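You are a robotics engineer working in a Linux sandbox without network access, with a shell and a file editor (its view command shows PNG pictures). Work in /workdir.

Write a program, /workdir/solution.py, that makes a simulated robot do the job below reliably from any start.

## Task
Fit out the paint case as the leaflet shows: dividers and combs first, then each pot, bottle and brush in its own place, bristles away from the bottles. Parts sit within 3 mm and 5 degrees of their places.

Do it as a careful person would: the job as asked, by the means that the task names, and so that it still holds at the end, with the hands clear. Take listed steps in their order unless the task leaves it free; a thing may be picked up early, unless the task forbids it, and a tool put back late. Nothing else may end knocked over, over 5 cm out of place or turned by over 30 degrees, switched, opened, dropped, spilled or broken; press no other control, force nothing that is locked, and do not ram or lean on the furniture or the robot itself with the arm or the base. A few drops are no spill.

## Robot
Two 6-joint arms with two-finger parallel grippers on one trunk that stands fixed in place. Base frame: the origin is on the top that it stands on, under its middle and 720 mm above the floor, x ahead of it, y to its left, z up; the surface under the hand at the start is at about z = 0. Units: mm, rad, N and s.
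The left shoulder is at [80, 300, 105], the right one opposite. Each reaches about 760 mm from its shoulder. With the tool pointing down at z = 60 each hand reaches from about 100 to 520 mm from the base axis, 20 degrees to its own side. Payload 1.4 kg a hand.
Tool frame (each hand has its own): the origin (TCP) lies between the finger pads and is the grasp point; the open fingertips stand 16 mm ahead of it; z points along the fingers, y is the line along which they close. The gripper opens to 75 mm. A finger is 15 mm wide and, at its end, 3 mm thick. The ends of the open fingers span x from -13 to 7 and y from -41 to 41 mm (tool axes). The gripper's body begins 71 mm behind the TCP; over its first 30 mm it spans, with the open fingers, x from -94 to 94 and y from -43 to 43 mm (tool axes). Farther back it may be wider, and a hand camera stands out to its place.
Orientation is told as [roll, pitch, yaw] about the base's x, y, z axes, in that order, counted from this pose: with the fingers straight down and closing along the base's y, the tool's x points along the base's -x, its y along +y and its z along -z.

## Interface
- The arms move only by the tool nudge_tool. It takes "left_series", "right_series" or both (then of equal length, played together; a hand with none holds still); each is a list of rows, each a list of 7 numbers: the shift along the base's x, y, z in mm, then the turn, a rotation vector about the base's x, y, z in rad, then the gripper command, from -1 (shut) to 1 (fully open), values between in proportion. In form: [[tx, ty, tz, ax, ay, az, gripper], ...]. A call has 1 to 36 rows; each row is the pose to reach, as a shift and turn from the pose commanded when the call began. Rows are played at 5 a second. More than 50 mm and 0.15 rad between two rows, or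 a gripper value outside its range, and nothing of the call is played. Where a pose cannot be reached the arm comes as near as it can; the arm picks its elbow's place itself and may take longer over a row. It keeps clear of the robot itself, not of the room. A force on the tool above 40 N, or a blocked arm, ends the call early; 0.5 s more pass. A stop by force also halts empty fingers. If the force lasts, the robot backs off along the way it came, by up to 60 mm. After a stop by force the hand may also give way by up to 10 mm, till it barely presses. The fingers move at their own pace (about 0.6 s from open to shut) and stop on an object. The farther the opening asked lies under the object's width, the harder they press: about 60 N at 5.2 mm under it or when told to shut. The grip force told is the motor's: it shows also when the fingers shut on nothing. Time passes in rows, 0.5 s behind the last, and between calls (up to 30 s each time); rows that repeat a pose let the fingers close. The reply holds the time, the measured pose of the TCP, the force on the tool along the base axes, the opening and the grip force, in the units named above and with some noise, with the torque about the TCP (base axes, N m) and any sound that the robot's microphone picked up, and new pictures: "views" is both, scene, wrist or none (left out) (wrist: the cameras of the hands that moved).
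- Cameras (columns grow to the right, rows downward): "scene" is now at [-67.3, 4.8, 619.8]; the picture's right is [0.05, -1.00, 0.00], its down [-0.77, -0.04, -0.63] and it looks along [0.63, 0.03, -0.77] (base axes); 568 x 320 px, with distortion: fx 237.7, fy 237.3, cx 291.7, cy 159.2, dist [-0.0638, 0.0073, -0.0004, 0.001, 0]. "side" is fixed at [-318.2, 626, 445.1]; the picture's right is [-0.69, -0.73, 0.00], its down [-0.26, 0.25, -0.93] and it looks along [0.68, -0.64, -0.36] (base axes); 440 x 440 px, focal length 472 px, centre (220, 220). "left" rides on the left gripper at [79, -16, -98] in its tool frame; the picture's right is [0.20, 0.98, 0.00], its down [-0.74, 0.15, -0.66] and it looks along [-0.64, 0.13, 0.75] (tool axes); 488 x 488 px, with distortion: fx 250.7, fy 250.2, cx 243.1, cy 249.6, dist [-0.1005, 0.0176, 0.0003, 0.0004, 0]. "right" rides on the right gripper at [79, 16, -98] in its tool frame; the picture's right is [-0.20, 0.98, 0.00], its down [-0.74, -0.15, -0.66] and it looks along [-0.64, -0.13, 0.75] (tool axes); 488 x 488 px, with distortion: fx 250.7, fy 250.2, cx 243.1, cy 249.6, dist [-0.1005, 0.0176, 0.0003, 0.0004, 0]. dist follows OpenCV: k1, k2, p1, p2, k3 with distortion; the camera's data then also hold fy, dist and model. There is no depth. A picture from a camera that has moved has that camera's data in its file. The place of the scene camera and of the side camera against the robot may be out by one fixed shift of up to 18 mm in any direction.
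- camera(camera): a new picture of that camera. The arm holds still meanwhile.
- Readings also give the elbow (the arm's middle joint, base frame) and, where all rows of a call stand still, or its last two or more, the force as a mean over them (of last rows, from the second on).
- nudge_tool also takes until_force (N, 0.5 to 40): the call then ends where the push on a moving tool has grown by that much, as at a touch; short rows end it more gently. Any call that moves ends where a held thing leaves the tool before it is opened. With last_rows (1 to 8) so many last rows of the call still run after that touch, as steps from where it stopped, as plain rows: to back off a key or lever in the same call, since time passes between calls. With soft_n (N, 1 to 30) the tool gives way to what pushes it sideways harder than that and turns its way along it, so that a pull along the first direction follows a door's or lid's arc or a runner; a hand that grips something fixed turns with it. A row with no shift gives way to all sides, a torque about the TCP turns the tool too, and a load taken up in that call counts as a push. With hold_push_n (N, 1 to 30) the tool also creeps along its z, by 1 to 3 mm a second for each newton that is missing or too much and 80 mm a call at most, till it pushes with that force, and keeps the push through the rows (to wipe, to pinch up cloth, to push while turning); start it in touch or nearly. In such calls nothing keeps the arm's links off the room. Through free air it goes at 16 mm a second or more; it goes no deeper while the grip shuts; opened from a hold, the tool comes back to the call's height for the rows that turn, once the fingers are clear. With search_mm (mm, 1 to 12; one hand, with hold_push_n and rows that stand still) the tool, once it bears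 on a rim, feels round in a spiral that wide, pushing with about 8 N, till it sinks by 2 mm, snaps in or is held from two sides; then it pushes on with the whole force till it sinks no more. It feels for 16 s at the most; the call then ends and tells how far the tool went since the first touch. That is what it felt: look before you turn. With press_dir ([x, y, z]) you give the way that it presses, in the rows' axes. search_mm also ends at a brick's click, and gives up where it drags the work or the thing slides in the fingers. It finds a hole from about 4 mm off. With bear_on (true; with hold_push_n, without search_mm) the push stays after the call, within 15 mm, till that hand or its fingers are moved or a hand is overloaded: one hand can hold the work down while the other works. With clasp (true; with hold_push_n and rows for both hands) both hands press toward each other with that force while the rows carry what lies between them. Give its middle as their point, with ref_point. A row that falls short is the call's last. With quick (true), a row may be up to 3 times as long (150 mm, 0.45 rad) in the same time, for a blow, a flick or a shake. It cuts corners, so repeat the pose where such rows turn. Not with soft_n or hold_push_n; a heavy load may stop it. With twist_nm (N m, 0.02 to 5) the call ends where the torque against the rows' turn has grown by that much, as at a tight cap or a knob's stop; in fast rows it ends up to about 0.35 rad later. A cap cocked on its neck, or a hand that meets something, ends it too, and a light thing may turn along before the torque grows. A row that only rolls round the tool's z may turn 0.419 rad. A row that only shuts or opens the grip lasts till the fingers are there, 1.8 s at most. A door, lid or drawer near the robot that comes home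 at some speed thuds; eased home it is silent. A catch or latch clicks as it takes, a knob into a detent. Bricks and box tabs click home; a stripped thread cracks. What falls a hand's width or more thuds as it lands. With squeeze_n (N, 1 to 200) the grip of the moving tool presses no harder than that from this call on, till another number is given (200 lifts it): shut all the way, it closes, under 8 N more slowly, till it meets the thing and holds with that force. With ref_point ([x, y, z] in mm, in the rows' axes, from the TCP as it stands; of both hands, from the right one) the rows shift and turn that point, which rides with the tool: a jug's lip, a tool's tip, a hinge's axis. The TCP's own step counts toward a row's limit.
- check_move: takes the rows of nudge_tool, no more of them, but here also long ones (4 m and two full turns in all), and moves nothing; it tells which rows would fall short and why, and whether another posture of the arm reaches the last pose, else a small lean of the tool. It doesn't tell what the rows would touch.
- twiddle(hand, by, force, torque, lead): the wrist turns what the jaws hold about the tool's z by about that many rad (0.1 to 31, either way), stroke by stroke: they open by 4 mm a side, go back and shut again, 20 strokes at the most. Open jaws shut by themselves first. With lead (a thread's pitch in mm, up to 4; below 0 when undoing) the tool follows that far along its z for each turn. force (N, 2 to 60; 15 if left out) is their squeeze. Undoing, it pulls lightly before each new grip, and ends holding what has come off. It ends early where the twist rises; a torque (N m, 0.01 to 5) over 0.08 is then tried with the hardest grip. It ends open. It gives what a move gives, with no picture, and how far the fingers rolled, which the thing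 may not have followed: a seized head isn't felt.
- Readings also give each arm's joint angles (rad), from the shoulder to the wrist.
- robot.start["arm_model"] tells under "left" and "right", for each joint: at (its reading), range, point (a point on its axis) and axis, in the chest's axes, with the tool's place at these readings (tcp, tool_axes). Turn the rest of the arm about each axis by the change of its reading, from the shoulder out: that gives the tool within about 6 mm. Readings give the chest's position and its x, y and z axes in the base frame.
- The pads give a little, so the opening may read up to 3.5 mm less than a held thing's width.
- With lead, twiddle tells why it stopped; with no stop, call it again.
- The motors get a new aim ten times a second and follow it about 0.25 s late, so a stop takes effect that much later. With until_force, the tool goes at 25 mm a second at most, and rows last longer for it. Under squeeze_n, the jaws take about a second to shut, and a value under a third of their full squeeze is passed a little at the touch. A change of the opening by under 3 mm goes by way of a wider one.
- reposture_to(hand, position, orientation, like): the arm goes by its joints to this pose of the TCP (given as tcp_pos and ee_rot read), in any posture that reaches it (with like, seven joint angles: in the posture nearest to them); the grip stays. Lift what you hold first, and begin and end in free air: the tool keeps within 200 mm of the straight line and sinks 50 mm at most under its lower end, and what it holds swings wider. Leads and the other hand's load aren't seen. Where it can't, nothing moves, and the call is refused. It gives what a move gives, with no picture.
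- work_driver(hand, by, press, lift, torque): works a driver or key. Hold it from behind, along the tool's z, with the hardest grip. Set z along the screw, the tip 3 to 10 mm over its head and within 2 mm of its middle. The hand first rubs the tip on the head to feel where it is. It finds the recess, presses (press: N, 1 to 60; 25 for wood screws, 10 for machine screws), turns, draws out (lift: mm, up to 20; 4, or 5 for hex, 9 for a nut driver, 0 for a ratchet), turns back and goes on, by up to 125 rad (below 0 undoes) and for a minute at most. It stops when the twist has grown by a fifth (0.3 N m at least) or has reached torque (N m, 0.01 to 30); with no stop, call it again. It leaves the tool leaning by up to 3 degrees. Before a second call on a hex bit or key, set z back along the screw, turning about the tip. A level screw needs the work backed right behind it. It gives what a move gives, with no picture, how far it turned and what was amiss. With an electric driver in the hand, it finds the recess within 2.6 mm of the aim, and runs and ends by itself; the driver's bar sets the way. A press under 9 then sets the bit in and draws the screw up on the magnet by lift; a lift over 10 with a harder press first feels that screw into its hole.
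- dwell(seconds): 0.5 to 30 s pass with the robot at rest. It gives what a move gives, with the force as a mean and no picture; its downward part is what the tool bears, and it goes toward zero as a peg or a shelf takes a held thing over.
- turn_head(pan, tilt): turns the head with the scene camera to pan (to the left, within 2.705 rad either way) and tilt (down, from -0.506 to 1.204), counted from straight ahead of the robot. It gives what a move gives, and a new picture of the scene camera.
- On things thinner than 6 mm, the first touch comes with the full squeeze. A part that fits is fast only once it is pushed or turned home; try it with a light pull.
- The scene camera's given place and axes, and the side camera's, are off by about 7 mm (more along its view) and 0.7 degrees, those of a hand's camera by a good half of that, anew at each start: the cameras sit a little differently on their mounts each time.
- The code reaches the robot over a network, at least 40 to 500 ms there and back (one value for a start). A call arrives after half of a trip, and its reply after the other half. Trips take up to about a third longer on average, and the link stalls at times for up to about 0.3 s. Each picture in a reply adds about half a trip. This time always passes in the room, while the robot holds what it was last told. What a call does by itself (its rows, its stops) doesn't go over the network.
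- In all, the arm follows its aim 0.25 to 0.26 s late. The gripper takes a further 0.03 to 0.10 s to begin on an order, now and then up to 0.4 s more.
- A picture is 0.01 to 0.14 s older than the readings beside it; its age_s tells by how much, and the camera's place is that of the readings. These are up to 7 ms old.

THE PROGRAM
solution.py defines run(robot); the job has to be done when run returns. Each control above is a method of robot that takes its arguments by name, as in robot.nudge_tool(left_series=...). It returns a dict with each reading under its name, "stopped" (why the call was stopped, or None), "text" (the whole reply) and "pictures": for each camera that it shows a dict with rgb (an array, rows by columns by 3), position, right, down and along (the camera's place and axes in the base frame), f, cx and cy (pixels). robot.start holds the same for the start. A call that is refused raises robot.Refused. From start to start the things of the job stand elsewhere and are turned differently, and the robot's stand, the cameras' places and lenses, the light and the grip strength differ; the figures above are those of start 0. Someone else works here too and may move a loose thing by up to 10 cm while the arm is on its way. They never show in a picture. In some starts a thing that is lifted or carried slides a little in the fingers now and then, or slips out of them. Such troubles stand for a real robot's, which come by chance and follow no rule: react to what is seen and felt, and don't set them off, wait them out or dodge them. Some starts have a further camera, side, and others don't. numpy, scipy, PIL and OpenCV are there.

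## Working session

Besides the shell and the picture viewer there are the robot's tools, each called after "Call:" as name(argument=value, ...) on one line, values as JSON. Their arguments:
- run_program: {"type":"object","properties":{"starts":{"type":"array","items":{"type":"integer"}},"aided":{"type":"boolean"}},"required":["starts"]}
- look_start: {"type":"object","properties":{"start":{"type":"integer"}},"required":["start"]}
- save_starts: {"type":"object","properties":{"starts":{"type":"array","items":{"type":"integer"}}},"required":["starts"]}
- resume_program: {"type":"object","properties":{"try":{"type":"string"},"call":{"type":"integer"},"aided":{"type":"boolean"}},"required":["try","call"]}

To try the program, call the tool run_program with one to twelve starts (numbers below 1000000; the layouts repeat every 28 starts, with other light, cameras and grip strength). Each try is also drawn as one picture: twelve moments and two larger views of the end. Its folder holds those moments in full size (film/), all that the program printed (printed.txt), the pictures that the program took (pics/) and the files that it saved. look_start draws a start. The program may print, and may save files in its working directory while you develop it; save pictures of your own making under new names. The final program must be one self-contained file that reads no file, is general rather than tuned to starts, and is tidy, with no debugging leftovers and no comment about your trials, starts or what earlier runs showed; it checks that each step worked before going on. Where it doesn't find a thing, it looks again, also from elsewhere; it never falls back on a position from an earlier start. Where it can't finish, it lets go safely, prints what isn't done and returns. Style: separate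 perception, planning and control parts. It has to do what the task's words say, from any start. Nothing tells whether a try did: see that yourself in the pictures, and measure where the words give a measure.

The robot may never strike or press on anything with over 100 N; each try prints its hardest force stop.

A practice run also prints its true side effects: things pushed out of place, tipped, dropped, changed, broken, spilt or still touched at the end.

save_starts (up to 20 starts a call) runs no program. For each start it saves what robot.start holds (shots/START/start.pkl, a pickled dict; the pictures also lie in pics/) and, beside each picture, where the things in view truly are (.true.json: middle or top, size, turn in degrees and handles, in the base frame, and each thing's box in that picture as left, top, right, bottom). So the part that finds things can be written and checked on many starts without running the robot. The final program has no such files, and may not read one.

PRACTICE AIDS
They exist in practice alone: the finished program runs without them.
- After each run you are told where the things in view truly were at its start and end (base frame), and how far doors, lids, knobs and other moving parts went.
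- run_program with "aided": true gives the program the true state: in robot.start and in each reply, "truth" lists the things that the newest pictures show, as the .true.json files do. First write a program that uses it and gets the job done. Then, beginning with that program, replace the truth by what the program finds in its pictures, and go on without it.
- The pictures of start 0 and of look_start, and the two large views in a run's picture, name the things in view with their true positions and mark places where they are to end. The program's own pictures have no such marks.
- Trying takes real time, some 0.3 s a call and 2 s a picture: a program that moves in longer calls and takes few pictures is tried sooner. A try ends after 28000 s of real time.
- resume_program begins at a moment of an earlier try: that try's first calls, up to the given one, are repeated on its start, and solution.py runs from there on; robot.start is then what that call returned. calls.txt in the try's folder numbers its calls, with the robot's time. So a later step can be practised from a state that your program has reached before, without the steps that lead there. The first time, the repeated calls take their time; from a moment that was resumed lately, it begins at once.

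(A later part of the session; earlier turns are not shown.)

```bash
cd /workdir && ls && ls src dev runs && wc -l src/* && cat src/10_geometry.py
```

```text
dev
pics
runs
shots
solution.py
src
start0
v
dev:
armobs.pkl
ba_case.py
ba_parts.py
cal_arm.py
cal_arm2.py
cal_case.py
cal_finger.py
cal_finger2.py
exp_base.py
exp_dither.py
finger.pkl
finger2.pkl
kin.py
leaf.npy
leaf.py
lib.py
mont.py
ov.py
poses0.pkl
poses1.pkl
stiff.py
t.py
t2.py
t3.py
vis.py
zoom.py

runs:
002_start1
004_start0
005_start0
005_start12
005_start25
006_start0
007_start0
008_start0
008_start12
009_start0
009_start1
009_start10
009_start11
009_start2
009_start3
009_start4
009_start5
009_start6
009_start7
009_start8
009_start9

src:
10_geometry.py
20_shapes.py
30_models.py
40_view.py
45_locate.py
50_calibration.py
  163 src/10_geometry.py
  158 src/20_shapes.py
  140 src/30_models.py
  183 src/40_view.py
  192 src/45_locate.py
   69 src/50_calibration.py
  905 total
"""Fits out the paint case: dividers, combs, pots, bottles and brushes.

Parts of the program:
  geometry    frames, the arm's kinematics and the shapes of the things
  perception  finds the things in pictures and calibrates the arms on the case
  planning    chooses hands, grips, viewpoints and clear paths
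  control     moves the arms, grips, and feels the parts into their places
  job         the order of work, its checks and its second attempts

Units are mm, rad and N. Poses are 4 x 4 matrices. The case's frame has its origin
under its middle, x towards its back wall and y to the left.
"""
import collections
import itertools

import cv2
import numpy as np
from scipy.optimize import least_squares
from scipy.spatial import ConvexHull, cKDTree
from scipy.spatial.transform import Rotation

# =============================================================================
# Geometry: frames
# =============================================================================

X, Y, Z = np.eye(3)
RANDOM = np.random.default_rng(0)


def rot(vector):
    """The rotation matrix of a rotation vector."""
    return cv2.Rodrigues(np.asarray(vector, float))[0]


def rotvec(matrix):
    return Rotation.from_matrix(matrix[:3, :3]).as_rotvec()


def frame(position=(0, 0, 0), rotation=np.eye(3)):
    pose = np.eye(4)
    pose[:3, :3], pose[:3, 3] = rotation, position
    return pose


def planar(x, y, yaw=0.0, z=0.0):
    return frame((x, y, z), rot(yaw * Z))


def heading(pose):
    return np.arctan2(pose[1, 0] - pose[0, 1], pose[0, 0] + pose[1, 1])


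def inverse(pose):
    return frame(-pose[:3, :3].T @ pose[:3, 3], pose[:3, :3].T)


def apply(pose, points):
    return np.asarray(points) @ pose[:3, :3].T + pose[:3, 3]


def twist(motion, pivot=(0, 0, 0)):
    """A shift motion[:3] and a turn motion[3:] about the pivot."""
    turn = rot(motion[3:])
    return frame(np.add(pivot, motion[:3]) - turn @ pivot, turn)


def difference(a, b):
    """Shift and rotation vector that lead from pose a to pose b."""
    return np.r_[b[:3, 3] - a[:3, 3], rotvec(b[:3, :3] @ a[:3, :3].T)]


def between(a, b, share):
    return twist(difference(a, b) * share, a[:3, 3]) @ a


def norm(vectors):
    return np.sqrt(np.square(vectors).sum(-1))


def unit(vectors):
    return vectors / np.maximum(norm(vectors), 1e-9)[..., None]


def grid(*axes):
    return np.stack(np.meshgrid(*axes, indexing="ij"), -1).reshape(-1, len(axes)).astype(float)


def circle(count, phase=0.0):
    angles = phase + np.arange(count) * 2 * np.pi / count
    return np.c_[np.cos(angles), np.sin(angles), np.zeros(count)]


def spread(a, b, spacing):
    """Evenly spaced points on the line from a to b, short of its ends."""
    a, b = np.asarray(a, float), np.asarray(b, float)
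    count = max(1, int(norm(b - a) / spacing))
    return a + (b - a) * ((np.arange(count) + 0.5) / count)[:, None]


# =============================================================================
# Geometry: the arms (the right one mirrors the left one)
# =============================================================================

HANDS = ("left", "right")
MIRROR = {"left": np.eye(4), "right": np.diag([1.0, -1, 1, 1])}
ARM_BASE = np.array([60.0, 300, 105])
SHOULDER_OUT, UPPER_ARM, FOREARM, ELBOW_BEND, WRIST_LINK = 20.0, 264.0, 252.3, 0.24, 74.0
TCP_FROM_WRIST = np.array([44.0, 0, 166.3])
JOINT_RANGE = np.array([[-2.583, 3.019], [-1.536, 2.059], [0.3, 3.054],
                        [-1.536, 1.536], [0.035, 3.107], [-2.059, 2.059]])
JOINT_STIFFNESS = np.array([80.0, 80, 80, 10, 10, 10]) * 1000  # N mm / rad
FULL_OPENING = 75.0
POINTING_DOWN = np.diag([-1.0, 1, -1])
CAMERA_MOUNT = {"left": frame((78.62, -16.31, -97.6), rot((-0.5995, -0.4881, 1.3036))),
                "right": frame((78.62, 16.31, -97.6), rot((-0.5149, -0.6325, 1.6899)))}


def chain(q, hand):
    """The tool's pose, and a point on each joint's axis."""
    swing = rot(-q[0] * Z)
    pitch = np.cumsum(q[1:4]) - (0, ELBOW_BEND, 0)
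    links = np.c_[np.sin(pitch), np.zeros(3), np.cos(pitch)] * [[UPPER_ARM], [FOREARM], [WRIST_LINK]]
    joints = ARM_BASE + np.cumsum(np.vstack([0 * X, SHOULDER_OUT * X, links, 0 * X]), 0) @ swing.T
    turn = swing @ rot(pitch[2] * Y) @ rot((np.pi / 2 - q[4]) * X) @ rot(-q[5] * Z)
    mirror = MIRROR[hand]
    return mirror @ frame(joints[5] + turn @ TCP_FROM_WRIST, turn) @ mirror, apply(mirror, joints)


def forward(q, hand):
    return chain(q, hand)[0]


def joint_angles(pose, hand):
    """The elbow-up posture for a tool pose, or None beyond the arm's length."""
    pose = MIRROR[hand] @ pose @ MIRROR[hand]
    across, along = pose[:3, 0], pose[:3, 2]
    wrist = pose[:3, 3] - pose[:3, :3] @ TCP_FROM_WRIST - ARM_BASE
    azimuth = np.arctan2(wrist[1], wrist[0])
    outward = np.array([np.cos(azimuth), np.sin(azimuth), 0])
    sideways = np.array([-outward[1], outward[0], 0])
    pitch = np.arctan2(along @ outward, along[2]) % (2 * np.pi)
    front = np.sin(pitch) * Z - np.cos(pitch) * outward
    u = wrist @ outward - SHOULDER_OUT - WRIST_LINK * np.sin(pitch)
    v = wrist[2] - WRIST_LINK * np.cos(pitch)
    cosine = (u * u + v * v - UPPER_ARM ** 2 - FOREARM ** 2) / (2 * UPPER_ARM * FOREARM)
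    if abs(cosine) >= 1:
        return None
    bend = np.arccos(cosine)
    shoulder = np.arctan2(u, v) - np.arctan2(FOREARM * np.sin(bend), UPPER_ARM + FOREARM * cosine)
    elbow = bend + ELBOW_BEND
    return np.array([-azimuth, shoulder, elbow, pitch - shoulder - elbow,
                     np.arccos(np.clip(-along @ sideways, -1, 1)),
                     np.arctan2(-pose[:3, 1] @ front, -across @ front)])


def joint_margin(q):
    return -1.0 if q is None else min((q - JOINT_RANGE[:, 0]).min(), (JOINT_RANGE[:, 1] - q).min())


def hand_pose(position, yaw=0.0, lean=0.0, roll=0.0):
    """A pose with the fingers down, leaning towards the direction yaw."""
    return frame(position, rot(yaw * Z) @ rot(-lean * Y) @ rot(roll * X) @ POINTING_DOWN)
```

```bash
cd /workdir && cat src/20_shapes.py src/30_models.py
```

```text
# =============================================================================
# Geometry: shapes
# =============================================================================

class Solid:
    """A union of convex pieces, each given by its corners."""

    def __init__(self, corner_sets):
        self.corner_sets = [np.asarray(corners, float) for corners in corner_sets]
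        faces = [np.unique(ConvexHull(corners).equations.round(6), axis=0) for corners in self.corner_sets]
        most = max(map(len, faces))
        self.planes = np.array([np.resize(planes, (most, 4)) for planes in faces])
        self.corners = np.vstack(self.corner_sets)
        low, high = self.corners.min(0), self.corners.max(0)
        self.middle, self.size = (low + high) / 2, high - low
        self.radius = norm(self.size) / 2
        self.paint = {}

    def painted(self, rule):
        """Colours the surface: rule is a colour's name, or gives one for each point (x, y, z)."""
        points = self.cloud(np.clip(self.radius / 12, 4, 20))
        names = np.array([rule if isinstance(rule, str) else rule(*point) for point in points])
        self.paint = {name: points[names == name] for name in dict.fromkeys(names) if name}
        return self

    def distance(self, points):
        """Distance from the surface, negative inside; it errs on the short side."""
        levels = self.planes[..., :3] @ points.T + self.planes[..., 3:]
        return levels.max(1).min(0)

    def hides(self, eye, points, grow=-0.05):
        """Whether the solid, grown by so much, lies between the eye and each point."""
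        rays, centre = points - eye, self.middle - eye
        hidden = centre @ centre - (rays @ centre) ** 2 / (rays * rays).sum(1) < (self.radius + 2 * grow + 1) ** 2
        if hidden.any():
            rate = self.planes[..., :3] @ rays[hidden].T
            room = grow - self.planes[..., :3] @ eye - self.planes[..., 3]
            reach = room[..., None] / np.where(np.abs(rate) < 1e-9, 1e-9, rate)
            enter = np.where(rate <= -1e-9, reach, -np.inf).max(1)
            leave = np.where(rate > -1e-9, reach, np.inf).min(1)
            hidden[hidden] = ((enter < leave) & (enter < 1) & (leave > 0)).any(0)
        return hidden

    def cloud(self, spacing):
        """Points that cover the edges and faces."""
        points = []
        for corners in self.corner_sets:
            for a, b, c in corners[ConvexHull(corners).simplices]:
                steps = int(max(norm(b - a), norm(c - a), norm(c - b)) / spacing * 1.5) + 1
                weights = grid(*[np.linspace(0, 1, steps + 1)] * 2)
                points.append(a + weights[weights.sum(1) < 1.001] @ (b - a, c - a))
        points = np.vstack(points)
        points = np.vstack([self.corners, points[RANDOM.permutation(len(points))]])
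        return points[np.unique(np.floor((points - self.middle) / spacing), axis=0, return_index=True)[1]]


class Blocks(Solid):
    """Boxes with boxes cut out of them, each as ((x0, x1), (y0, y1), (z0, z1))."""

    def __init__(self, boxes, cuts=(), rings=(), spacing=3.0):
        boxes, cuts = (np.array(b, float).reshape(-1, 3, 2) for b in (boxes, cuts))
        self.marks = [np.unique(np.r_[boxes[:, axis].ravel(), cuts[:, axis].ravel()]) for axis in range(3)]
        self.filled = np.zeros([len(marks) + 1 for marks in self.marks], bool)
        for group, value in ((boxes, True), (cuts, False)):
            for box in group:
                self.filled[tuple(slice(*(np.searchsorted(m, span) + 1)) for m, span in zip(self.marks, box))] = value
        super().__init__([grid(*box) for box in self._pieces()])
        rows = [(point, unit(b - a)) for a, b in self._edges() for point in spread(a, b, spacing)]
        for x, y, z, radius in rings:
            rows += [((x, y, z) + radius * out, np.cross(Z, out)) for out in circle(36)]
        self.edge_points, self.edge_directions = np.array(rows).transpose(1, 0, 2)

    def _pieces(self):
        left = self.filled.copy()
        while left.any():
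            low = np.array(np.unravel_index(left.argmax(), left.shape))
            high = low + 1
            for step in np.eye(3, dtype=int):
                while self.filled[tuple(map(slice, low, high + step))].all():
                    high = high + step
            left[tuple(map(slice, low, high))] = False
            yield [(marks[a - 1], marks[b - 1]) for marks, a, b in zip(self.marks, low, high)]

    def _edges(self):
        """The two ends of each edge: an odd number of the four cells round it is filled."""
        for a in range(3):
            b, c = (a + 1) % 3, (a + 2) % 3
            cells = self.filled.transpose(a, b, c)
            odd = cells[:, :-1, :-1] ^ cells[:, 1:, :-1] ^ cells[:, :-1, 1:] ^ cells[:, 1:, 1:]
            for j, k in np.ndindex(odd.shape[1:]):
                for ends in self.marks[a][np.flatnonzero(np.diff(odd[:, j, k]))].reshape(-1, 2):
                    edge = np.zeros((2, 3))
                    edge[:, a], edge[:, b], edge[:, c] = ends, self.marks[b][j], self.marks[c][k]
                    yield edge

    def edges(self, eye):
        """Points and directions of the edges that the eye sees."""
        seen = ~self.hides(eye, self.edge_points)
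        return self.edge_points[seen], self.edge_directions[seen]


class Turned(Solid):
    """A body of revolution, from convex runs of (radius, height), with the rings that show on it.

    Its axis is z, turned by the given rotation.
    """

    def __init__(self, runs, rings, turn=np.eye(3), spacing=2.5):
        super().__init__([np.vstack([r * circle(16) + z * Z for r, z in run]) @ turn.T for run in runs])
        self.runs, self.turn, self.spacing = runs, turn, spacing
        outward = [circle(max(16, int(2 * np.pi * radius / spacing))) for radius, _ in rings]
        self.ring_points = np.vstack([radius * out + z * Z for (radius, z), out in zip(rings, outward)])
        self.ring_directions = np.cross(Z, np.vstack(outward))

    def edges(self, eye):
        points, directions = [self.ring_points], [self.ring_directions]
        x, y, height = eye @ self.turn
        for run in self.runs:
            for (r0, z0), (r1, z1) in zip(run, run[1:]):
                cosine = (r0 + (r1 - r0) / (z1 - z0) * (height - z0)) / max(np.hypot(x, y), 1e-6)
                for side in (-1, 1) if abs(cosine) < 1 else ():
                    out = circle(1, np.arctan2(y, x) + side * np.arccos(cosine))[0]
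                    a, b = r0 * out + z0 * Z, r1 * out + z1 * Z
                    points.append(spread(a, b, self.spacing))
                    directions.append(np.tile(unit(b - a), (len(points[-1]), 1)))
        points, directions = np.vstack(points) @ self.turn.T, np.vstack(directions) @ self.turn.T
        seen = ~self.hides(eye, points)
        return points[seen], directions[seen]


class Group:
    """Several shapes, each with its pose, taken as one."""

    def __init__(self, members):
        self.members = members
        self.corner_sets = [apply(pose, corners) for shape, pose in members for corners in shape.corner_sets]
        low, high = np.vstack(self.corner_sets).min(0), np.vstack(self.corner_sets).max(0)
        self.middle, self.size, self.radius = (low + high) / 2, high - low, norm(high - low) / 2
        self.paint = {}
        for shape, pose in members:
            for name, points in shape.paint.items():
                self.paint[name] = np.vstack([self.paint.get(name, np.zeros((0, 3))), apply(pose, points)])

    def hides(self, eye, points, grow=-0.05):
        hidden = np.zeros(len(points), bool)
        for shape, pose in self.members:
            back = inverse(pose)
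            hidden[~hidden] = shape.hides(apply(back, eye), apply(back, points[~hidden]), grow)
        return hidden

    def edges(self, eye):
        found = [(pose, *shape.edges(apply(inverse(pose), eye))) for shape, pose in self.members]
        points = np.vstack([apply(pose, own) for pose, own, _ in found])
        directions = np.vstack([own @ pose[:3, :3].T for pose, _, own in found])
        seen = ~self.hides(eye, points)
        return points[seen], directions[seen]


# =============================================================================
# Geometry: the things of the job, and the robot's bulk
# =============================================================================

ANY = (-200, 200)
RIM, FLOOR, GROOVE_FLOOR, BLOCK_TOP = 44.0, 12.0, 6.0, 30.0
LONG_SLOT = 36.8
CROSS_SLOTS = (90, 45, 0, -45, -90)
GROOVES = (60, -35)
POT_CELLS = {"red": 113.6, "orange": 67.5, "yellow": 22.5, "green": -22.5, "blue": -67.5, "purple": -113.6}
BOTTLE_HOLES = {"brown": -8.1, "oil": -59.1}
BRUSH_NOTCHES = {"black": 3, "blue": -21, "green": -45, "red": -69}


def about(middle, width):
    return middle - width / 2, middle + width / 2


def post(*levels):
    """An upright convex body from (x, y, z, radius) levels."""
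    return np.vstack([(x, y, z) + radius * circle(12) for x, y, z, radius in levels])


CASE = Blocks([[(-95, 95), (-145, 145), (0, RIM)]],
              [[(-85, 85), (-88, 135), (FLOOR, 60)], [(17.8, 85), (-135, 135), (FLOOR, 60)],
               [(-85, 85), (-135, 135), (BLOCK_TOP, 60)], [about(LONG_SLOT, 5.8), (-139.4, 139.4), (FLOOR, 60)],
               *[[(17.8, 89.4), about(y, 5.8), (FLOOR, 60)] for y in CROSS_SLOTS],
               *[[(-81.4, 15.4), about(y, 12.8), (GROOVE_FLOOR, 60)] for y in GROOVES]],
              [(x, -111, BLOCK_TOP, 16.6) for x in BOTTLE_HOLES.values()]).painted("red wood")
LONG_DIVIDER = Blocks([[(-139, 139), (-2.5, 2.5), (0, 30)]],
                      [[about(x, 5.8), ANY, (14.6, 60)] for x in CROSS_SLOTS]).painted("pale wood")
SHORT_DIVIDER = Blocks([[(-33.5, 33.5), (-2.5, 2.5), (0, 30)]],
                       [[about(-18.5, 5.8), ANY, (-9, 15.4)]], spacing=2).painted("pale wood")
COMB = Blocks([[(-48, 48), (-6, 6), (0, 30)]],
              [[about(x, 11), ANY, (21, 60)] for x in (-36, -12, 12, 36)], spacing=2.5).painted("dark wood")
STAND = Blocks([[(-30, 30), (-16, 16), (0, 13.5)]], [[ANY, (-3.4, 3.4), (5, 60)]]).painted("pale wood")
RACK_SLOTS = (72, 36, 0, -36, -72)
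RACK = Blocks([[(-32, 32), (-84, 84), (0, 13.5)]],
              [[ANY, about(y, 6.8), (5, 60)] for y in RACK_SLOTS]).painted("wood")
BRUSH_RACK = Blocks([[(-58.3, 41.5), (-68, 68), (0, 5)], *[[about(x, 10), (-68, 68), (0, 20)] for x in (-53.3, 36.5)]],
                    [[ANY, about(y, 10), (15.6, 60)] for y in (-54, -18, 18, 54)]).painted("wood")


def pot_shape(colour):
    shape = Turned([[(18, 0), (18, 56)]], [(18, 0), (18, 43), (18, 56), (15, 56)])
    return shape.painted(lambda x, y, z: colour if z < 42 or np.hypot(x, y) < 14 else "black" if z > 44 else "")


def bottle_shape(colour, cap):
    shape = Turned([[(16, 0), (16, 48.5), (7.6, 60)], [(10.4, 60), (10.4, 74)]], [(16, 0), (10.4, 60), (10.4, 74)])
    return shape.painted(lambda x, y, z: cap if z > 61 else colour if z < 52 else "")


def brush_shape(colour):
    """Its axis is x, with the bristles towards +x."""
    neck = {"red": 1.4, "green": 2.8, "blue": 3.4, "black": 4.1}[colour]
    shape = Turned([[(1.8, -95), (4.4, -70), (4.4, 44), (neck, 70)], [(neck, 70), (neck + 1, 78), (0.4, 95)]],
                   [(1.8, -95), (4.4, 44), (neck, 70)], turn=rot(np.pi / 2 * Y))
    return shape.painted(lambda x, y, z: colour if x < 42 else "pale wood" if 72 < x < 88 else "")


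def leaflet_shape():
    """The leaning sheet, with the origin under the middle of its foot."""
    sheet = Blocks([[(0, 1.5), (-210, 210), (0, 297)]], spacing=8).painted("white")
    return Group([(sheet, frame(rotation=rot(0.436 * Y)))])


LEAFLET = leaflet_shape()
LEAFLET_ROOM = Solid([[(x, y, z) for y in (-210, 210) for x, z in ((0, 0), (126, 270), (200, 0), (200, 270))]])

FINGER_LEVELS = ((15.5, -4, 2.6), (-12, -26, 7.4), (-50, -48, 24), (-62, -52, 26))  # z, far x, thickness
FINGERS = {side: Solid([[(x, side * y, z) for z, far, thick in levels for x in (far, 7) for y in (0, thick)]
                        for levels in (FINGER_LEVELS[:2], FINGER_LEVELS[1:])]) for side in (-1, 1)}
PALM = Solid([grid((-85, 9), (-48, 48), (-60, -85)), post((-44, 0, -85, 34), (-44, 0, -195, 34))])
TRUNK = Solid([post((0, 0, 0, 52), (0, 0, 50, 52), (0, 0, 105, 36)), post((0, 0, 100, 24), (-130, 0, 560, 24)),
               *[post((60, y, 0, 38), (60, y, 60, 38)) for y in (-300, 300)],
               *[grid((24, 96), about(y, 202), (0, 3)) for y in (-300, 300)]])
SHOULDERS = Solid([post((60, y, 45, 55), (60, y, 165, 60)) for y in (-300, 300)])


def gripper_shape(opening):
    fingers = [(shape, frame(side * opening / 2 * Y)) for side, shape in FINGERS.items()]
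    return Group([*fingers, (PALM, np.eye(4))])


def arm_shape(q, hand):
    tool, joints = chain(q, hand)
    ball = np.vstack([np.eye(3), -np.eye(3), unit(grid(*[(-1, 1)] * 3))])
    ends = [*joints[:5], apply(tool, (-20, 0, -40))]
    return Solid([np.vstack([a + 48 * ball, b + 48 * ball]) for a, b in zip(ends, ends[1:])])


class Thing:
    """Something on the table. Its seat is its pose in its holder (a thing or an arm), or in the world."""

    def __init__(self, name, shape, turns=1):
        self.name, self.shape = name, shape
        self.symmetries = [planar(0, 0, 2 * np.pi * k / turns) for k in range(turns)]
        self.holder = self.seat = None

    @property
    def pose(self):
        return self.seat if self.holder is None else self.holder.pose @ self.seat

    def put(self, pose, holder=None):
        self.holder, self.seat = holder, pose if holder is None else inverse(holder.pose) @ pose


class Part(Thing):
    """A thing to be fitted.

    place: its pose in the case, or several to choose from. width and grips: how the fingers hold it.
    mouth: the height in the case of its origin as it begins to enter its place. rest: its height on the table.
    """

    def __init__(self, name, kind, shape, places, turns, width, grips, mouth, rest=0.0):
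        super().__init__(name, shape, turns)
        self.kind, self.places, self.width, self.grips, self.mouth, self.rest = kind, places, width, grips, mouth, rest
        self.round = turns > 2


def leaflet_parts():
    """The parts in the order of the leaflet's steps."""
    across = np.pi / 2
    parts = [Part("long divider", "long", LONG_DIVIDER, [planar(LONG_SLOT, 0, across, FLOOR)], 2, 5,
                  [(x, 0, 28) for x in (-22.5, 22.5, -67.5, 67.5)], RIM)]
    parts += [Part(f"short divider {k + 1}", "short", SHORT_DIVIDER,
                   [planar(LONG_SLOT + 18.5, y, 0, FLOOR) for y in CROSS_SLOTS], 1, 5, [(3, 0, 29)], RIM)
              for k in range(5)]
    parts += [Part(f"comb {k + 1}", "comb", COMB, [planar(-33, y, 0, GROOVE_FLOOR) for y in GROOVES], 2, 12,
                   [(0, 0, 26)], FLOOR) for k in range(2)]
    parts += [Part(f"{colour} pot", "pot", pot_shape(colour), [planar(62.1, y, 0, FLOOR)], 24, 36, [(0, 0, 52)], RIM)
              for colour, y in POT_CELLS.items()]
    parts += [Part(f"{colour} bottle", "bottle", bottle_shape(colour, cap), [planar(x, -111, 0, FLOOR)], 24, 32,
                   [(0, 0, 50)], BLOCK_TOP) for (colour, x), cap in zip(BOTTLE_HOLES.items(), ("black", "white"))]
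    parts += [Part(f"{colour} brush", "brush", brush_shape(colour), [planar(x, 23.5, across, 31.4)], 1, 8.8,
                   [(-10, 0, 7)], 38.0, 20.0) for colour, x in BRUSH_NOTCHES.items()]
    return parts
```

```bash
cd /workdir && cat src/40_view.py src/45_locate.py src/50_calibration.py
```

```text
# =============================================================================
# Perception: pictures
# =============================================================================

# Hue (degrees), saturation and brightness ranges, with the table as grey of brightness 1.
COLOURS = {
    "red wood": ((9, 28), (0.15, 0.8), (0.35, 3.0)),
    "pale wood": ((25, 50), (0.18, 0.62), (0.45, 3.0)),
    "wood": ((16, 45), (0.2, 0.7), (0.5, 3.0)),
    "dark wood": ((-8, 34), (0.11, 0.75), (0.12, 0.9)),
    "red": ((-16, 10), (0.28, 1.1), (0.25, 3.0)),
    "orange": ((17, 35), (0.4, 1.1), (0.5, 3.0)),
    "yellow": ((40, 66), (0.32, 1.1), (0.4, 3.0)),
    "green": ((85, 165), (0.18, 1.1), (0.2, 3.0)),
    "blue": ((205, 245), (0.26, 1.1), (0.25, 3.0)),
    "purple": ((258, 305), (0.2, 1.1), (0.25, 3.0)),
    "oil": ((32, 52), (0.33, 1.1), (0.45, 3.0)),
    "brown": ((-8, 34), (0.11, 1.1), (0.08, 0.9)),
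    "black": (None, (-0.1, 0.3), (0.01, 0.66)),
    "white": (None, (-0.1, 0.24), (1.22, 9.0)),
    "grey": (None, (-0.1, 0.11), (0.62, 1.3)),
}
TABLE = grid(np.arange(0, 620, 12), np.arange(-700, 850, 12), [0])
LEVELS = 4
DIRECTIONS = 12


class View:
    """A picture, its camera, and the shapes (shape, pose) that stand in front of what is looked for."""

    def __init__(self, picture, pose, blinds=()):
        self.rgb, self.pose, self.blinds = picture["rgb"], pose, list(blinds)
        self.focal = np.array([picture["f"], picture.get("fy", picture["f"])])
        self.centre = np.array([picture["cx"], picture["cy"]])
        self.distortion = np.array(picture.get("dist", np.zeros(5)), float)
        self.size = np.array(self.rgb.shape[1::-1])
        self.tone = cv2.GaussianBlur(np.sqrt(self.rgb.astype(np.float32) + 8) * 16, (0, 0), 0.6)
        self.free = np.ones((1, *self.rgb.shape[:2]), np.uint8)
        self.maps = {}

    def cover(self, shape, pose):
        """Rules out the pixels of a shape that is accounted for."""
        for corners in shape.corner_sets:
            pixels = self.project(apply(pose, (corners[:, None] + corners[::3]).reshape(-1, 3) / 2))
            pixels = np.vstack([pixels, self.project(apply(pose, corners))])
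            if np.abs(pixels).max() < 1e4:
                outline = cv2.convexHull(np.rint(pixels).astype(np.int32))
                cv2.fillConvexPoly(self.free[0], outline, 0)
                cv2.polylines(self.free[0], [outline], True, 0, 2)

    @property
    def eye(self):
        return self.pose[:3, 3]

    def project(self, points):
        """Pixels of points; those outside the lens's field land far off the picture."""
        local = (points - self.eye) @ self.pose[:3, :3]
        depth = np.maximum(local[..., 2], 1e-3)
        x, y = local[..., 0] / depth, local[..., 1] / depth
        square = np.minimum(x * x + y * y, 3.5)
        k1, k2, p1, p2 = self.distortion[:4]
        gain = 1 + k1 * square + k2 * square * square
        near = square < 3.5
        bent = np.stack([x * gain + near * (2 * p1 * x * y + p2 * (square + 2 * x * x)),
                         y * gain + near * (2 * p2 * x * y + p1 * (square + 2 * y * y))], -1)
        return np.clip(bent * self.focal + self.centre, -1e4, 1e4)

    def contains(self, pixels, border=3):
        return ((pixels > border) & (pixels < self.size - 1 - border)).all(-1)

    def sees(self, points):
        pixels = self.project(points)
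        seen = self.contains(pixels) & (look_up(self.free, pixels) > 0)
        for shape, pose in self.blinds:
            back = inverse(pose)
            seen[seen] = ~shape.hides(apply(back, self.eye), apply(back, points[seen]), 2.0)
        return seen

    def normals(self, points, directions):
        """Pixels of edge points, the edges' normals there, and their length in pixels per mm."""
        pixels = self.project(points)
        along = (self.project(points + 0.05 * directions) - pixels) / 0.05
        return pixels, unit(along)[..., ::-1] * (1, -1), norm(along)

    def hsv(self):
        """Hue, saturation and brightness, balanced on the table's grey as it is lit around each pixel."""
        if "hsv" not in self.maps:
            smooth = cv2.GaussianBlur(self.rgb.astype(np.float32) + 1, (0, 0), 0.5)
            pixels = self.project(TABLE[self.sees(TABLE)])
            grey = look_up(smooth[None], pixels)
            plain = grey.min(1) > 0.8 * grey.max(1)
            pixels, grey = pixels[plain], grey[plain]
            if len(grey) < 40:
                light = np.float32(125)
            else:
                cast = np.median(grey / grey.mean(1)[:, None], 0)
                light = (lighting(pixels, grey.mean(1), self.size)[..., None] * cast).astype(np.float32)
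            self.maps["hsv"] = cv2.split(cv2.cvtColor(smooth / light, cv2.COLOR_RGB2HSV))
        return self.maps["hsv"]

    def colour(self, name, level=0):
        """How well each pixel has the colour, from 0 to 1; each level halves the sharpness."""
        if (name, level) not in self.maps:
            if level:
                match = cv2.GaussianBlur(self.colour(name, level - 1)[0], (0, 0), 0.9 * 2 ** (level - 1))
            else:
                (hue, saturation, value), (hues, saturations, values) = self.hsv(), COLOURS[name]
                match = within(saturation, saturations, 0.1) * within(np.log(value), np.log(values), 0.25)
                if hues:
                    match *= within((hue + 40) % 360 - 40, hues, 6)
            self.maps[name, level] = match.astype(np.float32)[None]
        return self.maps[name, level]

    def edges(self, level=0):
        """For each direction, how clearly each pixel shows an edge across it, from 0 to 1."""
        if level not in self.maps:
            if level:
                wider = np.ones((2 ** (level - 1) + 1 | 1,) * 2)
                maps = [cv2.blur(cv2.dilate(layer, wider), (2 ** level + 1,) * 2) for layer in self.edges(level - 1)]
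            else:
                gx, gy = (cv2.Sobel(self.tone, -1, *order) / 8 for order in ((1, 0), (0, 1)))
                xx, xy, yy = (gx * gx).mean(2), (gx * gy).mean(2), (gy * gy).mean(2)
                maps = []
                for c, s in circle(2 * DIRECTIONS)[:DIRECTIONS, :2].astype(np.float32):
                    across = np.maximum(xx * c * c + 2 * xy * c * s + yy * s * s, 0)
                    clear = np.maximum(np.sqrt(across) - 1.5 * np.sqrt(np.maximum(xx + yy - across, 0)) - 0.5, 0)
                    maps.append(cv2.GaussianBlur(clear / (clear + 4), (0, 0), 0.8))
            self.maps[level] = np.array(maps)
        return self.maps[level]


def lighting(pixels, brightness, size):
    """A smooth brightness over the whole picture that fits most of the samples."""
    def terms(at):
        x, y = (2 * at / size - 1).T
        return np.c_[np.ones(len(x)), x, y, x * x, x * y, y * y]

    known, level = terms(pixels), np.log(brightness / np.median(brightness))
    fitted, stiffness = np.zeros(6), np.diag([0, 1, 1, 2, 2, 2])
    for _ in range(8):
        trust = 1 / (1 + ((level - known @ fitted) / 0.15) ** 2) ** 2
        fitted = np.linalg.solve((known.T * trust) @ known + stiffness, (known.T * trust) @ level)
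    coarse = terms(grid(*[np.linspace(0, side, 24) for side in size])) @ fitted
    coarse = np.clip(coarse, *np.percentile(known @ fitted, (1, 99))).reshape(24, 24).T
    return cv2.resize(np.exp(coarse), tuple(size)) * np.median(brightness)


def within(values, span, softness):
    return np.clip(0.5 + np.minimum(values - span[0], span[1] - values) / softness, 0, 1)


def look_up(maps, pixels, layers=0):
    cells = np.clip(np.rint(pixels).astype(int), 0, np.array(maps.shape[2:0:-1]) - 1)
    return maps[layers, cells[..., 1], cells[..., 0]]


def sample(image, pixels):
    """The image at pixels given as rows x columns x 2."""
    return cv2.remap(image, pixels.astype(np.float32), None, cv2.INTER_LINEAR, borderMode=cv2.BORDER_REPLICATE)


def find_edges(image, pixels, normals, reach, rising=False):
    """Offset along each normal of the likeliest edge, and its strength (0 where there is none).

    With rising, only edges that get brighter along the normal count.
    """
    step = 0.5 if reach <= 4 else 1.0
    offsets = np.arange(-reach - 2 * step, reach + 2.1 * step, step)
    line = pixels[:, None] + offsets[:, None] * normals[:, None]
    along = normals[:, None, ::-1] * (1, -1)
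    profile = np.mean([sample(image, line + shift * along) for shift in (-1.5, 0, 1.5)], 0)
    slope = (profile[:, 2:] - profile[:, :-2]) / (2 * step)
    strength = np.sqrt((slope ** 2).mean(2))
    before, middle, after = strength[:, :-2], strength[:, 1:-1], strength[:, 2:]
    peak = (middle >= before) & (middle > after) & (middle > 1.5)
    if rising:
        peak &= slope[:, 1:-1].sum(2) > 0
    merit = peak * middle / (middle + 5) * np.exp(-0.5 * (offsets[2:-2] / (0.7 * reach)) ** 2)
    best = np.arange(len(pixels)), merit.argmax(1)
    a, b, c, found = before[best], middle[best], after[best], peak[best]
    return offsets[2:-2][best[1]] + found * step * 0.5 * (a - c) / np.minimum(a - 2 * b + c, -1e-6), b * found


# =============================================================================
# Perception: fitting shapes to pictures
# =============================================================================

Sighting = collections.namedtuple("Sighting", "pose edges colour score shown")
NOTHING = Sighting(None, 0.0, 0.0, 0.0, 0.0)


def thinned(count, most):
    return RANDOM.permutation(count)[:most]


def visible_edges(view, shape, pose):
    """The shape's edge points and directions, in its own frame, that the view should show."""
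    points, directions = shape.edges(apply(inverse(pose), view.eye))
    placed = apply(pose, points)
    length = view.normals(placed, directions @ pose[:3, :3].T)[2]
    keep = view.sees(placed) & (length * norm(placed - view.eye) > 0.2 * view.focal[0])
    return points[keep], directions[keep]


class Pattern:
    """What a view should show of a shape near a pose: edges, coloured points, and points just outside."""

    def __init__(self, view, shape, pose, most=120):
        self.view, self.pose, self.pivot = view, pose, shape.middle
        eye = apply(inverse(pose), view.eye)
        points, directions = visible_edges(view, shape, pose)
        beside = unit(np.cross(directions, points - eye)) * max(4, 2.5 * norm(shape.middle - eye) / view.focal[0])
        outside = np.vstack([points + beside, points - beside])
        outside = outside[~shape.hides(eye, 3 * outside - 2 * eye, 1.5) & view.sees(apply(pose, outside))]
        self.outside = outside[thinned(len(outside), most // 2)]
        kept = thinned(len(points), most)
        self.points, self.directions = points[kept], directions[kept]
        facing = {name: own[~shape.hides(eye, own)] for name, own in shape.paint.items()}
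        seen = {name: own[view.sees(apply(pose, own))] for name, own in facing.items()}
        total = sum(map(len, seen.values()))
        self.shown = total / max(1, sum(map(len, facing.values())))
        self.paint = {name: (len(own) / total, own[thinned(len(own), most // 2)])
                      for name, own in seen.items() if len(own)}
        self.enough = len(points) >= 12 and len(outside) > 0

    def score(self, motions, level):
        """Agreement of edges, of colours, and of the table around, for each motion of the shape in its own frame."""
        view = self.view
        turns = (self.pose[:3, :3] @ Rotation.from_rotvec(motions[:, 3:]).as_matrix()).transpose(0, 2, 1)
        origins = apply(self.pose, motions[:, None, :3] + self.pivot)

        def pixels(points):
            return view.project((points - self.pivot) @ turns + origins)

        def share(maps, at, layers=0):
            return (look_up(maps, at, layers) * view.contains(at, 0)).mean(1)

        at = pixels(self.points)
        along = pixels(self.points + 0.1 * self.directions) - at
        layers = np.rint(np.arctan2(-along[..., 0], along[..., 1]) / np.pi * DIRECTIONS).astype(int) % DIRECTIONS
        around, colour = pixels(self.outside), np.zeros(len(motions))
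        for name, (weight, points) in self.paint.items():
            maps = view.colour(name, level)
            colour += weight * (share(maps, pixels(points)) - 0.5 * share(maps, around))
        return share(view.edges(level), at, layers), colour, 0.3 * share(view.colour("grey", level), around)


def search(view, shape, pose, doubt, modes=6):
    """The likeliest few motions (own frame) of a shape whose pose is known to within doubt, best first."""
    pattern = Pattern(view, shape, pose)
    if not pattern.enough:
        return []
    pixels_per_mm = view.focal[0] / np.median(norm(apply(pose, pattern.points) - view.eye))
    lever = np.r_[np.ones(3), np.full(3, 0.6 * shape.radius)]
    blur = (doubt * lever).max() * pixels_per_mm

    def merit(steps, step):
        level = int(np.clip(np.log2(max(step * blur, 1) / 1.5), 0, LEVELS - 1))
        return sum(pattern.score(steps * doubt, level)) - 0.008 * (steps ** 2).sum(1)

    steps = 1.2 * RANDOM.normal(size=(int(np.clip(blur * 80, 200, 1500)), 6))
    steps, best = steps[np.argsort(-merit(steps, 0.3))], []
    while len(steps) and len(best) < modes:
        best.append(steps[0])
        steps = steps[norm((steps - steps[0]) * doubt * lever) * pixels_per_mm > max(0.5 * blur, 3)]
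    best, step = np.array(best), 0.45
    while True:
        stride = np.minimum(step * blur / pixels_per_mm / (doubt * lever), 0.6)
        tries = best[:, None] + stride * RANDOM.normal(size=(len(best), 90, 6)) * np.linspace(0, 1.2, 90)[:, None]
        merits = merit(tries.reshape(-1, 6), step).reshape(len(best), -1)
        order = np.argsort(-merits.max(1))[:max(2, len(best) - 1)]
        best, step = tries[np.arange(len(best)), merits.argmax(1)][order], step * 0.6
        if step * blur < 0.6:
            return best[:2] * doubt


def edge_step(view, placed, directions, reach, basis, rising=False):
    """How edge points move across the picture with a twist in the basis, how far they should, and their weights."""
    pixels, normals, _ = view.normals(placed, directions)
    offsets, strength = find_edges(view.tone, pixels, normals, reach, rising)
    slope = np.stack([((view.project(placed + 0.01 * axis) - pixels) * normals).sum(1) / 0.01
                      for axis in basis[:3, :3].T], 1)
    rates = np.c_[slope, np.cross(apply(inverse(basis), placed), slope)]
    return rates, offsets, strength / (strength + 5) * view.contains(pixels)


def robust_step(rates, offsets, weights, motion, doubt, reach):
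    """The change of a motion that fits the edges, with the motion's size held by its doubt."""
    step = np.zeros(len(motion))
    for scale in (0.7, 0.4, 0.3, 0.3):
        trust = weights / (1 + ((offsets - rates @ step) / max(0.6, reach * scale)) ** 2) ** 2
        step = np.linalg.solve((rates.T * trust) @ rates + np.diag(doubt ** -2.0),
                               (rates.T * trust) @ offsets - motion / doubt ** 2)
    return step


def fit(view, shape, pose, doubt, motion):
    """Draws the shape's edges onto the picture's, beginning with a motion from the pose."""
    for reaches in ((4, 3, 3), (2.5, 2, 2, 1.5)):
        points, directions = visible_edges(view, shape, pose @ twist(motion, shape.middle))
        if len(points) < 12:
            return NOTHING
        for reach in reaches:
            now = pose @ twist(motion, shape.middle)
            basis = frame(apply(now, shape.middle), pose[:3, :3])
            rates, offsets, weights = edge_step(view, apply(now, points), directions @ now[:3, :3].T, reach, basis)
            motion = motion + robust_step(rates, offsets, weights, motion, doubt, reach)
    now = pose @ twist(motion, shape.middle)
    pattern = Pattern(view, shape, now, 400)
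    if not pattern.enough:
        return NOTHING
    clear, colour, alone = np.ravel(pattern.score(np.zeros((1, 6)), 0))
    edges = np.mean((weights > 0) & (np.abs(offsets) < 1))
    score = clear + 0.5 * edges + colour + alone - 0.008 * ((motion / doubt) ** 2).sum() - 0.7 * (1 - pattern.shown)
    return Sighting(now, edges, colour, score, pattern.shown)


def locate(view, shape, pose, doubt):
    """The best sighting of a shape near a pose; doubt holds the six deviations in its own frame."""
    doubt = np.asarray(doubt, float)
    sightings = [fit(view, shape, pose, doubt, motion) for motion in search(view, shape, pose, doubt)]
    return best_of(sightings)


def best_of(sightings):
    return max([NOTHING, *sightings], key=lambda sighting: sighting.score)


def hunches(view, shape, height, turns, area, count=16):
    """Poses on the table, within an area ((x0, x1), (y0, y1)), where the shape's colour has its footprint."""
    cell = 4.0
    colour = max(shape.paint, key=lambda name: len(shape.paint[name]))
    painted = shape.paint[colour]
    middle, tall = (painted.min(0) + painted.max(0)) / 2, np.ptp(painted[:, 2])
    xs, ys = (np.arange(*span, cell) for span in area)
    points = grid(xs, ys, [height + middle[2]])
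    pixels, seen = view.project(points).reshape(len(xs), len(ys), 2), view.sees(points).reshape(len(xs), len(ys))
    match = seen * sample(view.colour(colour)[0], pixels)
    grey = np.where(seen, sample(view.colour("grey")[0], pixels), np.float32(0.5))
    smear = 10 + 0.4 * tall
    reach = int((norm(np.ptp(painted[:, :2], axis=0)) / 2 + smear + 14) / cell)
    around = grid(*[np.arange(-reach, reach + 1) * cell] * 2)
    footprint = cKDTree((painted - middle)[:, :2])
    yaws = np.arange(0, np.pi, np.clip(12 / shape.radius, 0.08, 0.3)) if turns <= 2 else np.zeros(1)
    scores = []
    for yaw in yaws:
        beyond = footprint.query(around @ rot(yaw * Z)[:2, :2])[0].reshape(2 * reach + 1, -1)
        inner, outer = (mask / mask.sum() for mask in (beyond < 7, (beyond > smear) & (beyond < smear + 14)))
        filled = cv2.filter2D(match, -1, inner - 0.5 * outer, borderType=cv2.BORDER_CONSTANT)
        scores.append(filled * np.maximum(0.1 + cv2.filter2D(grey, -1, outer - 0.4 * inner), 0.02))
    scores, found = np.array(scores), []
    least = max(0.02, 0.2 * scores.max())
    while len(found) < count and scores.max() > least:
        k, i, j = np.unravel_index(scores.argmax(), scores.shape)
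        found.append((xs[i], ys[j], yaws[k]))
        near = np.hypot(xs[:, None] - xs[i], ys - ys[j]) < max(25, 0.4 * shape.radius)
        scores[np.abs(np.sin(yaws - yaws[k])) < 0.45] *= ~near
    return [planar(x, y, yaw + flip, height) @ planar(*-middle[:2])
            for x, y, yaw in found for flip in ((0, np.pi) if turns == 1 else (0,))]


def hunt(view, shape, height, turns, area):
    """The best sighting of a shape that stands anywhere in an area of the table."""
    doubt = np.array([7, 7, 3, 0.008, 0.008, 0.1 if turns <= 2 else 0.001])

    def promise(pose):
        pattern = Pattern(view, shape, pose, 50)
        if not pattern.enough:
            return 0.0
        return sum(pattern.score(RANDOM.normal(size=(300, 6)) * doubt, 1)).max() + 0.7 * pattern.shown

    poses = sorted(hunches(view, shape, height, turns, area), key=promise, reverse=True)
    return [locate(view, shape, pose, doubt) for pose in poses[:4]]


# =============================================================================
# Perception: where a hand and its camera truly are
# =============================================================================

# The outline of a finger as the hand's camera sees it: (x, y outward from the pad, z).
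FINGER_OUTLINE = np.array([[(6.4, 2.4, 15.3), (6.1, 3.65, 10), (6.2, 7.4, -11.6), (6.3, 20.2, -42)],
                           [(-3.9, 0, 15.3), (-10.8, 0, 10), (-25.2, 0, -11.6), (-42.6, 0, -42)]])


def finger_edges(opening):
    """Points and directions of both fingers' outlines, running so that the dark finger is on one side."""
    points, directions = [], []
    for side in (-1, 1):
        outer, inner = (FINGER_OUTLINE + opening / 2 * Y) * (1, side, 1)
        line = np.vstack([outer[::-1], inner])[::side]
        for a, b in zip(line, line[1:]):
            points.append(spread(a, b, 2.0))
            directions.append(np.tile(unit(b - a), (len(points[-1]), 1)))
    return np.vstack(points), np.vstack(directions)


def fit_mount(pictures, opening, hand):
    """The camera's pose in the tool frame, from the fingers in pictures taken at one opening."""
    nominal = CAMERA_MOUNT[hand]
    view = View(dict(pictures[0], rgb=np.mean([picture["rgb"] for picture in pictures], 0)), nominal)
    points, directions = finger_edges(opening)
    doubt, basis = np.array([4, 4, 5, 0.004, 0.004, 0.004]), frame(nominal[:3, 3])
    results = []
    for shift in grid((-4, 0, 4), (-4, 0, 4), (-6, 0, 6)):
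        motion = np.r_[nominal[:3, :3] @ shift, 0, 0, 0]
        for reach in (9, 6, 4, 3, 2, 2):
            moved = twist(motion, basis[:3, 3])
            rates, offsets, weights = edge_step(view, apply(moved, points), directions @ moved[:3, :3].T,
                                                reach, basis, rising=True)
            motion = motion + robust_step(rates, offsets, 3 * weights, motion, doubt, reach)
        results.append((np.mean(weights * np.exp(-(offsets / 0.7) ** 2)), motion))
    return inverse(twist(max(results, key=lambda result: result[0])[1], basis[:3, 3])) @ nominal


class Calibration:
    """Turns an arm's joint readings into true poses. It is learnt from views of the case."""

    def __init__(self, hand):
        self.hand, self.mount = hand, CAMERA_MOUNT[hand]
        self.offsets, self.flange = np.zeros(6), np.eye(4)
        self.sightings = []

    def tool(self, q):
        return forward(q + self.offsets, self.hand) @ self.flange

    def joints(self, tool):
        """The readings at which the tool truly has this pose, or None."""
        q = joint_angles(tool @ inverse(self.flange), self.hand)
        return None if q is None else q - self.offsets

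    def learn(self, case, doubt):
        """Fits the sightings (joints, the case in the camera's frame). Gives the case's pose and the misfits."""
        def misfits(values):
            self.offsets, self.flange = values[:6], twist(values[6:12])
            moved = case @ planar(*values[12:])
            return np.array([difference(self.tool(q), moved @ inverse(self.mount @ seen)) * (1, 1, 1, 200, 200, 200)
                             for q, seen in self.sightings])

        doubts = np.r_[[0.04] * 6, [1.0] * 3, [0.007] * 3, doubt]
        fitted = least_squares(lambda values: np.r_[misfits(values * doubts).ravel(), values], np.zeros(15),
                               loss="soft_l1", f_scale=2.0, diff_step=1e-3, max_nfev=25).x * doubts
        return case @ planar(*fitted[12:]), np.abs(misfits(fitted)).max(1)
```

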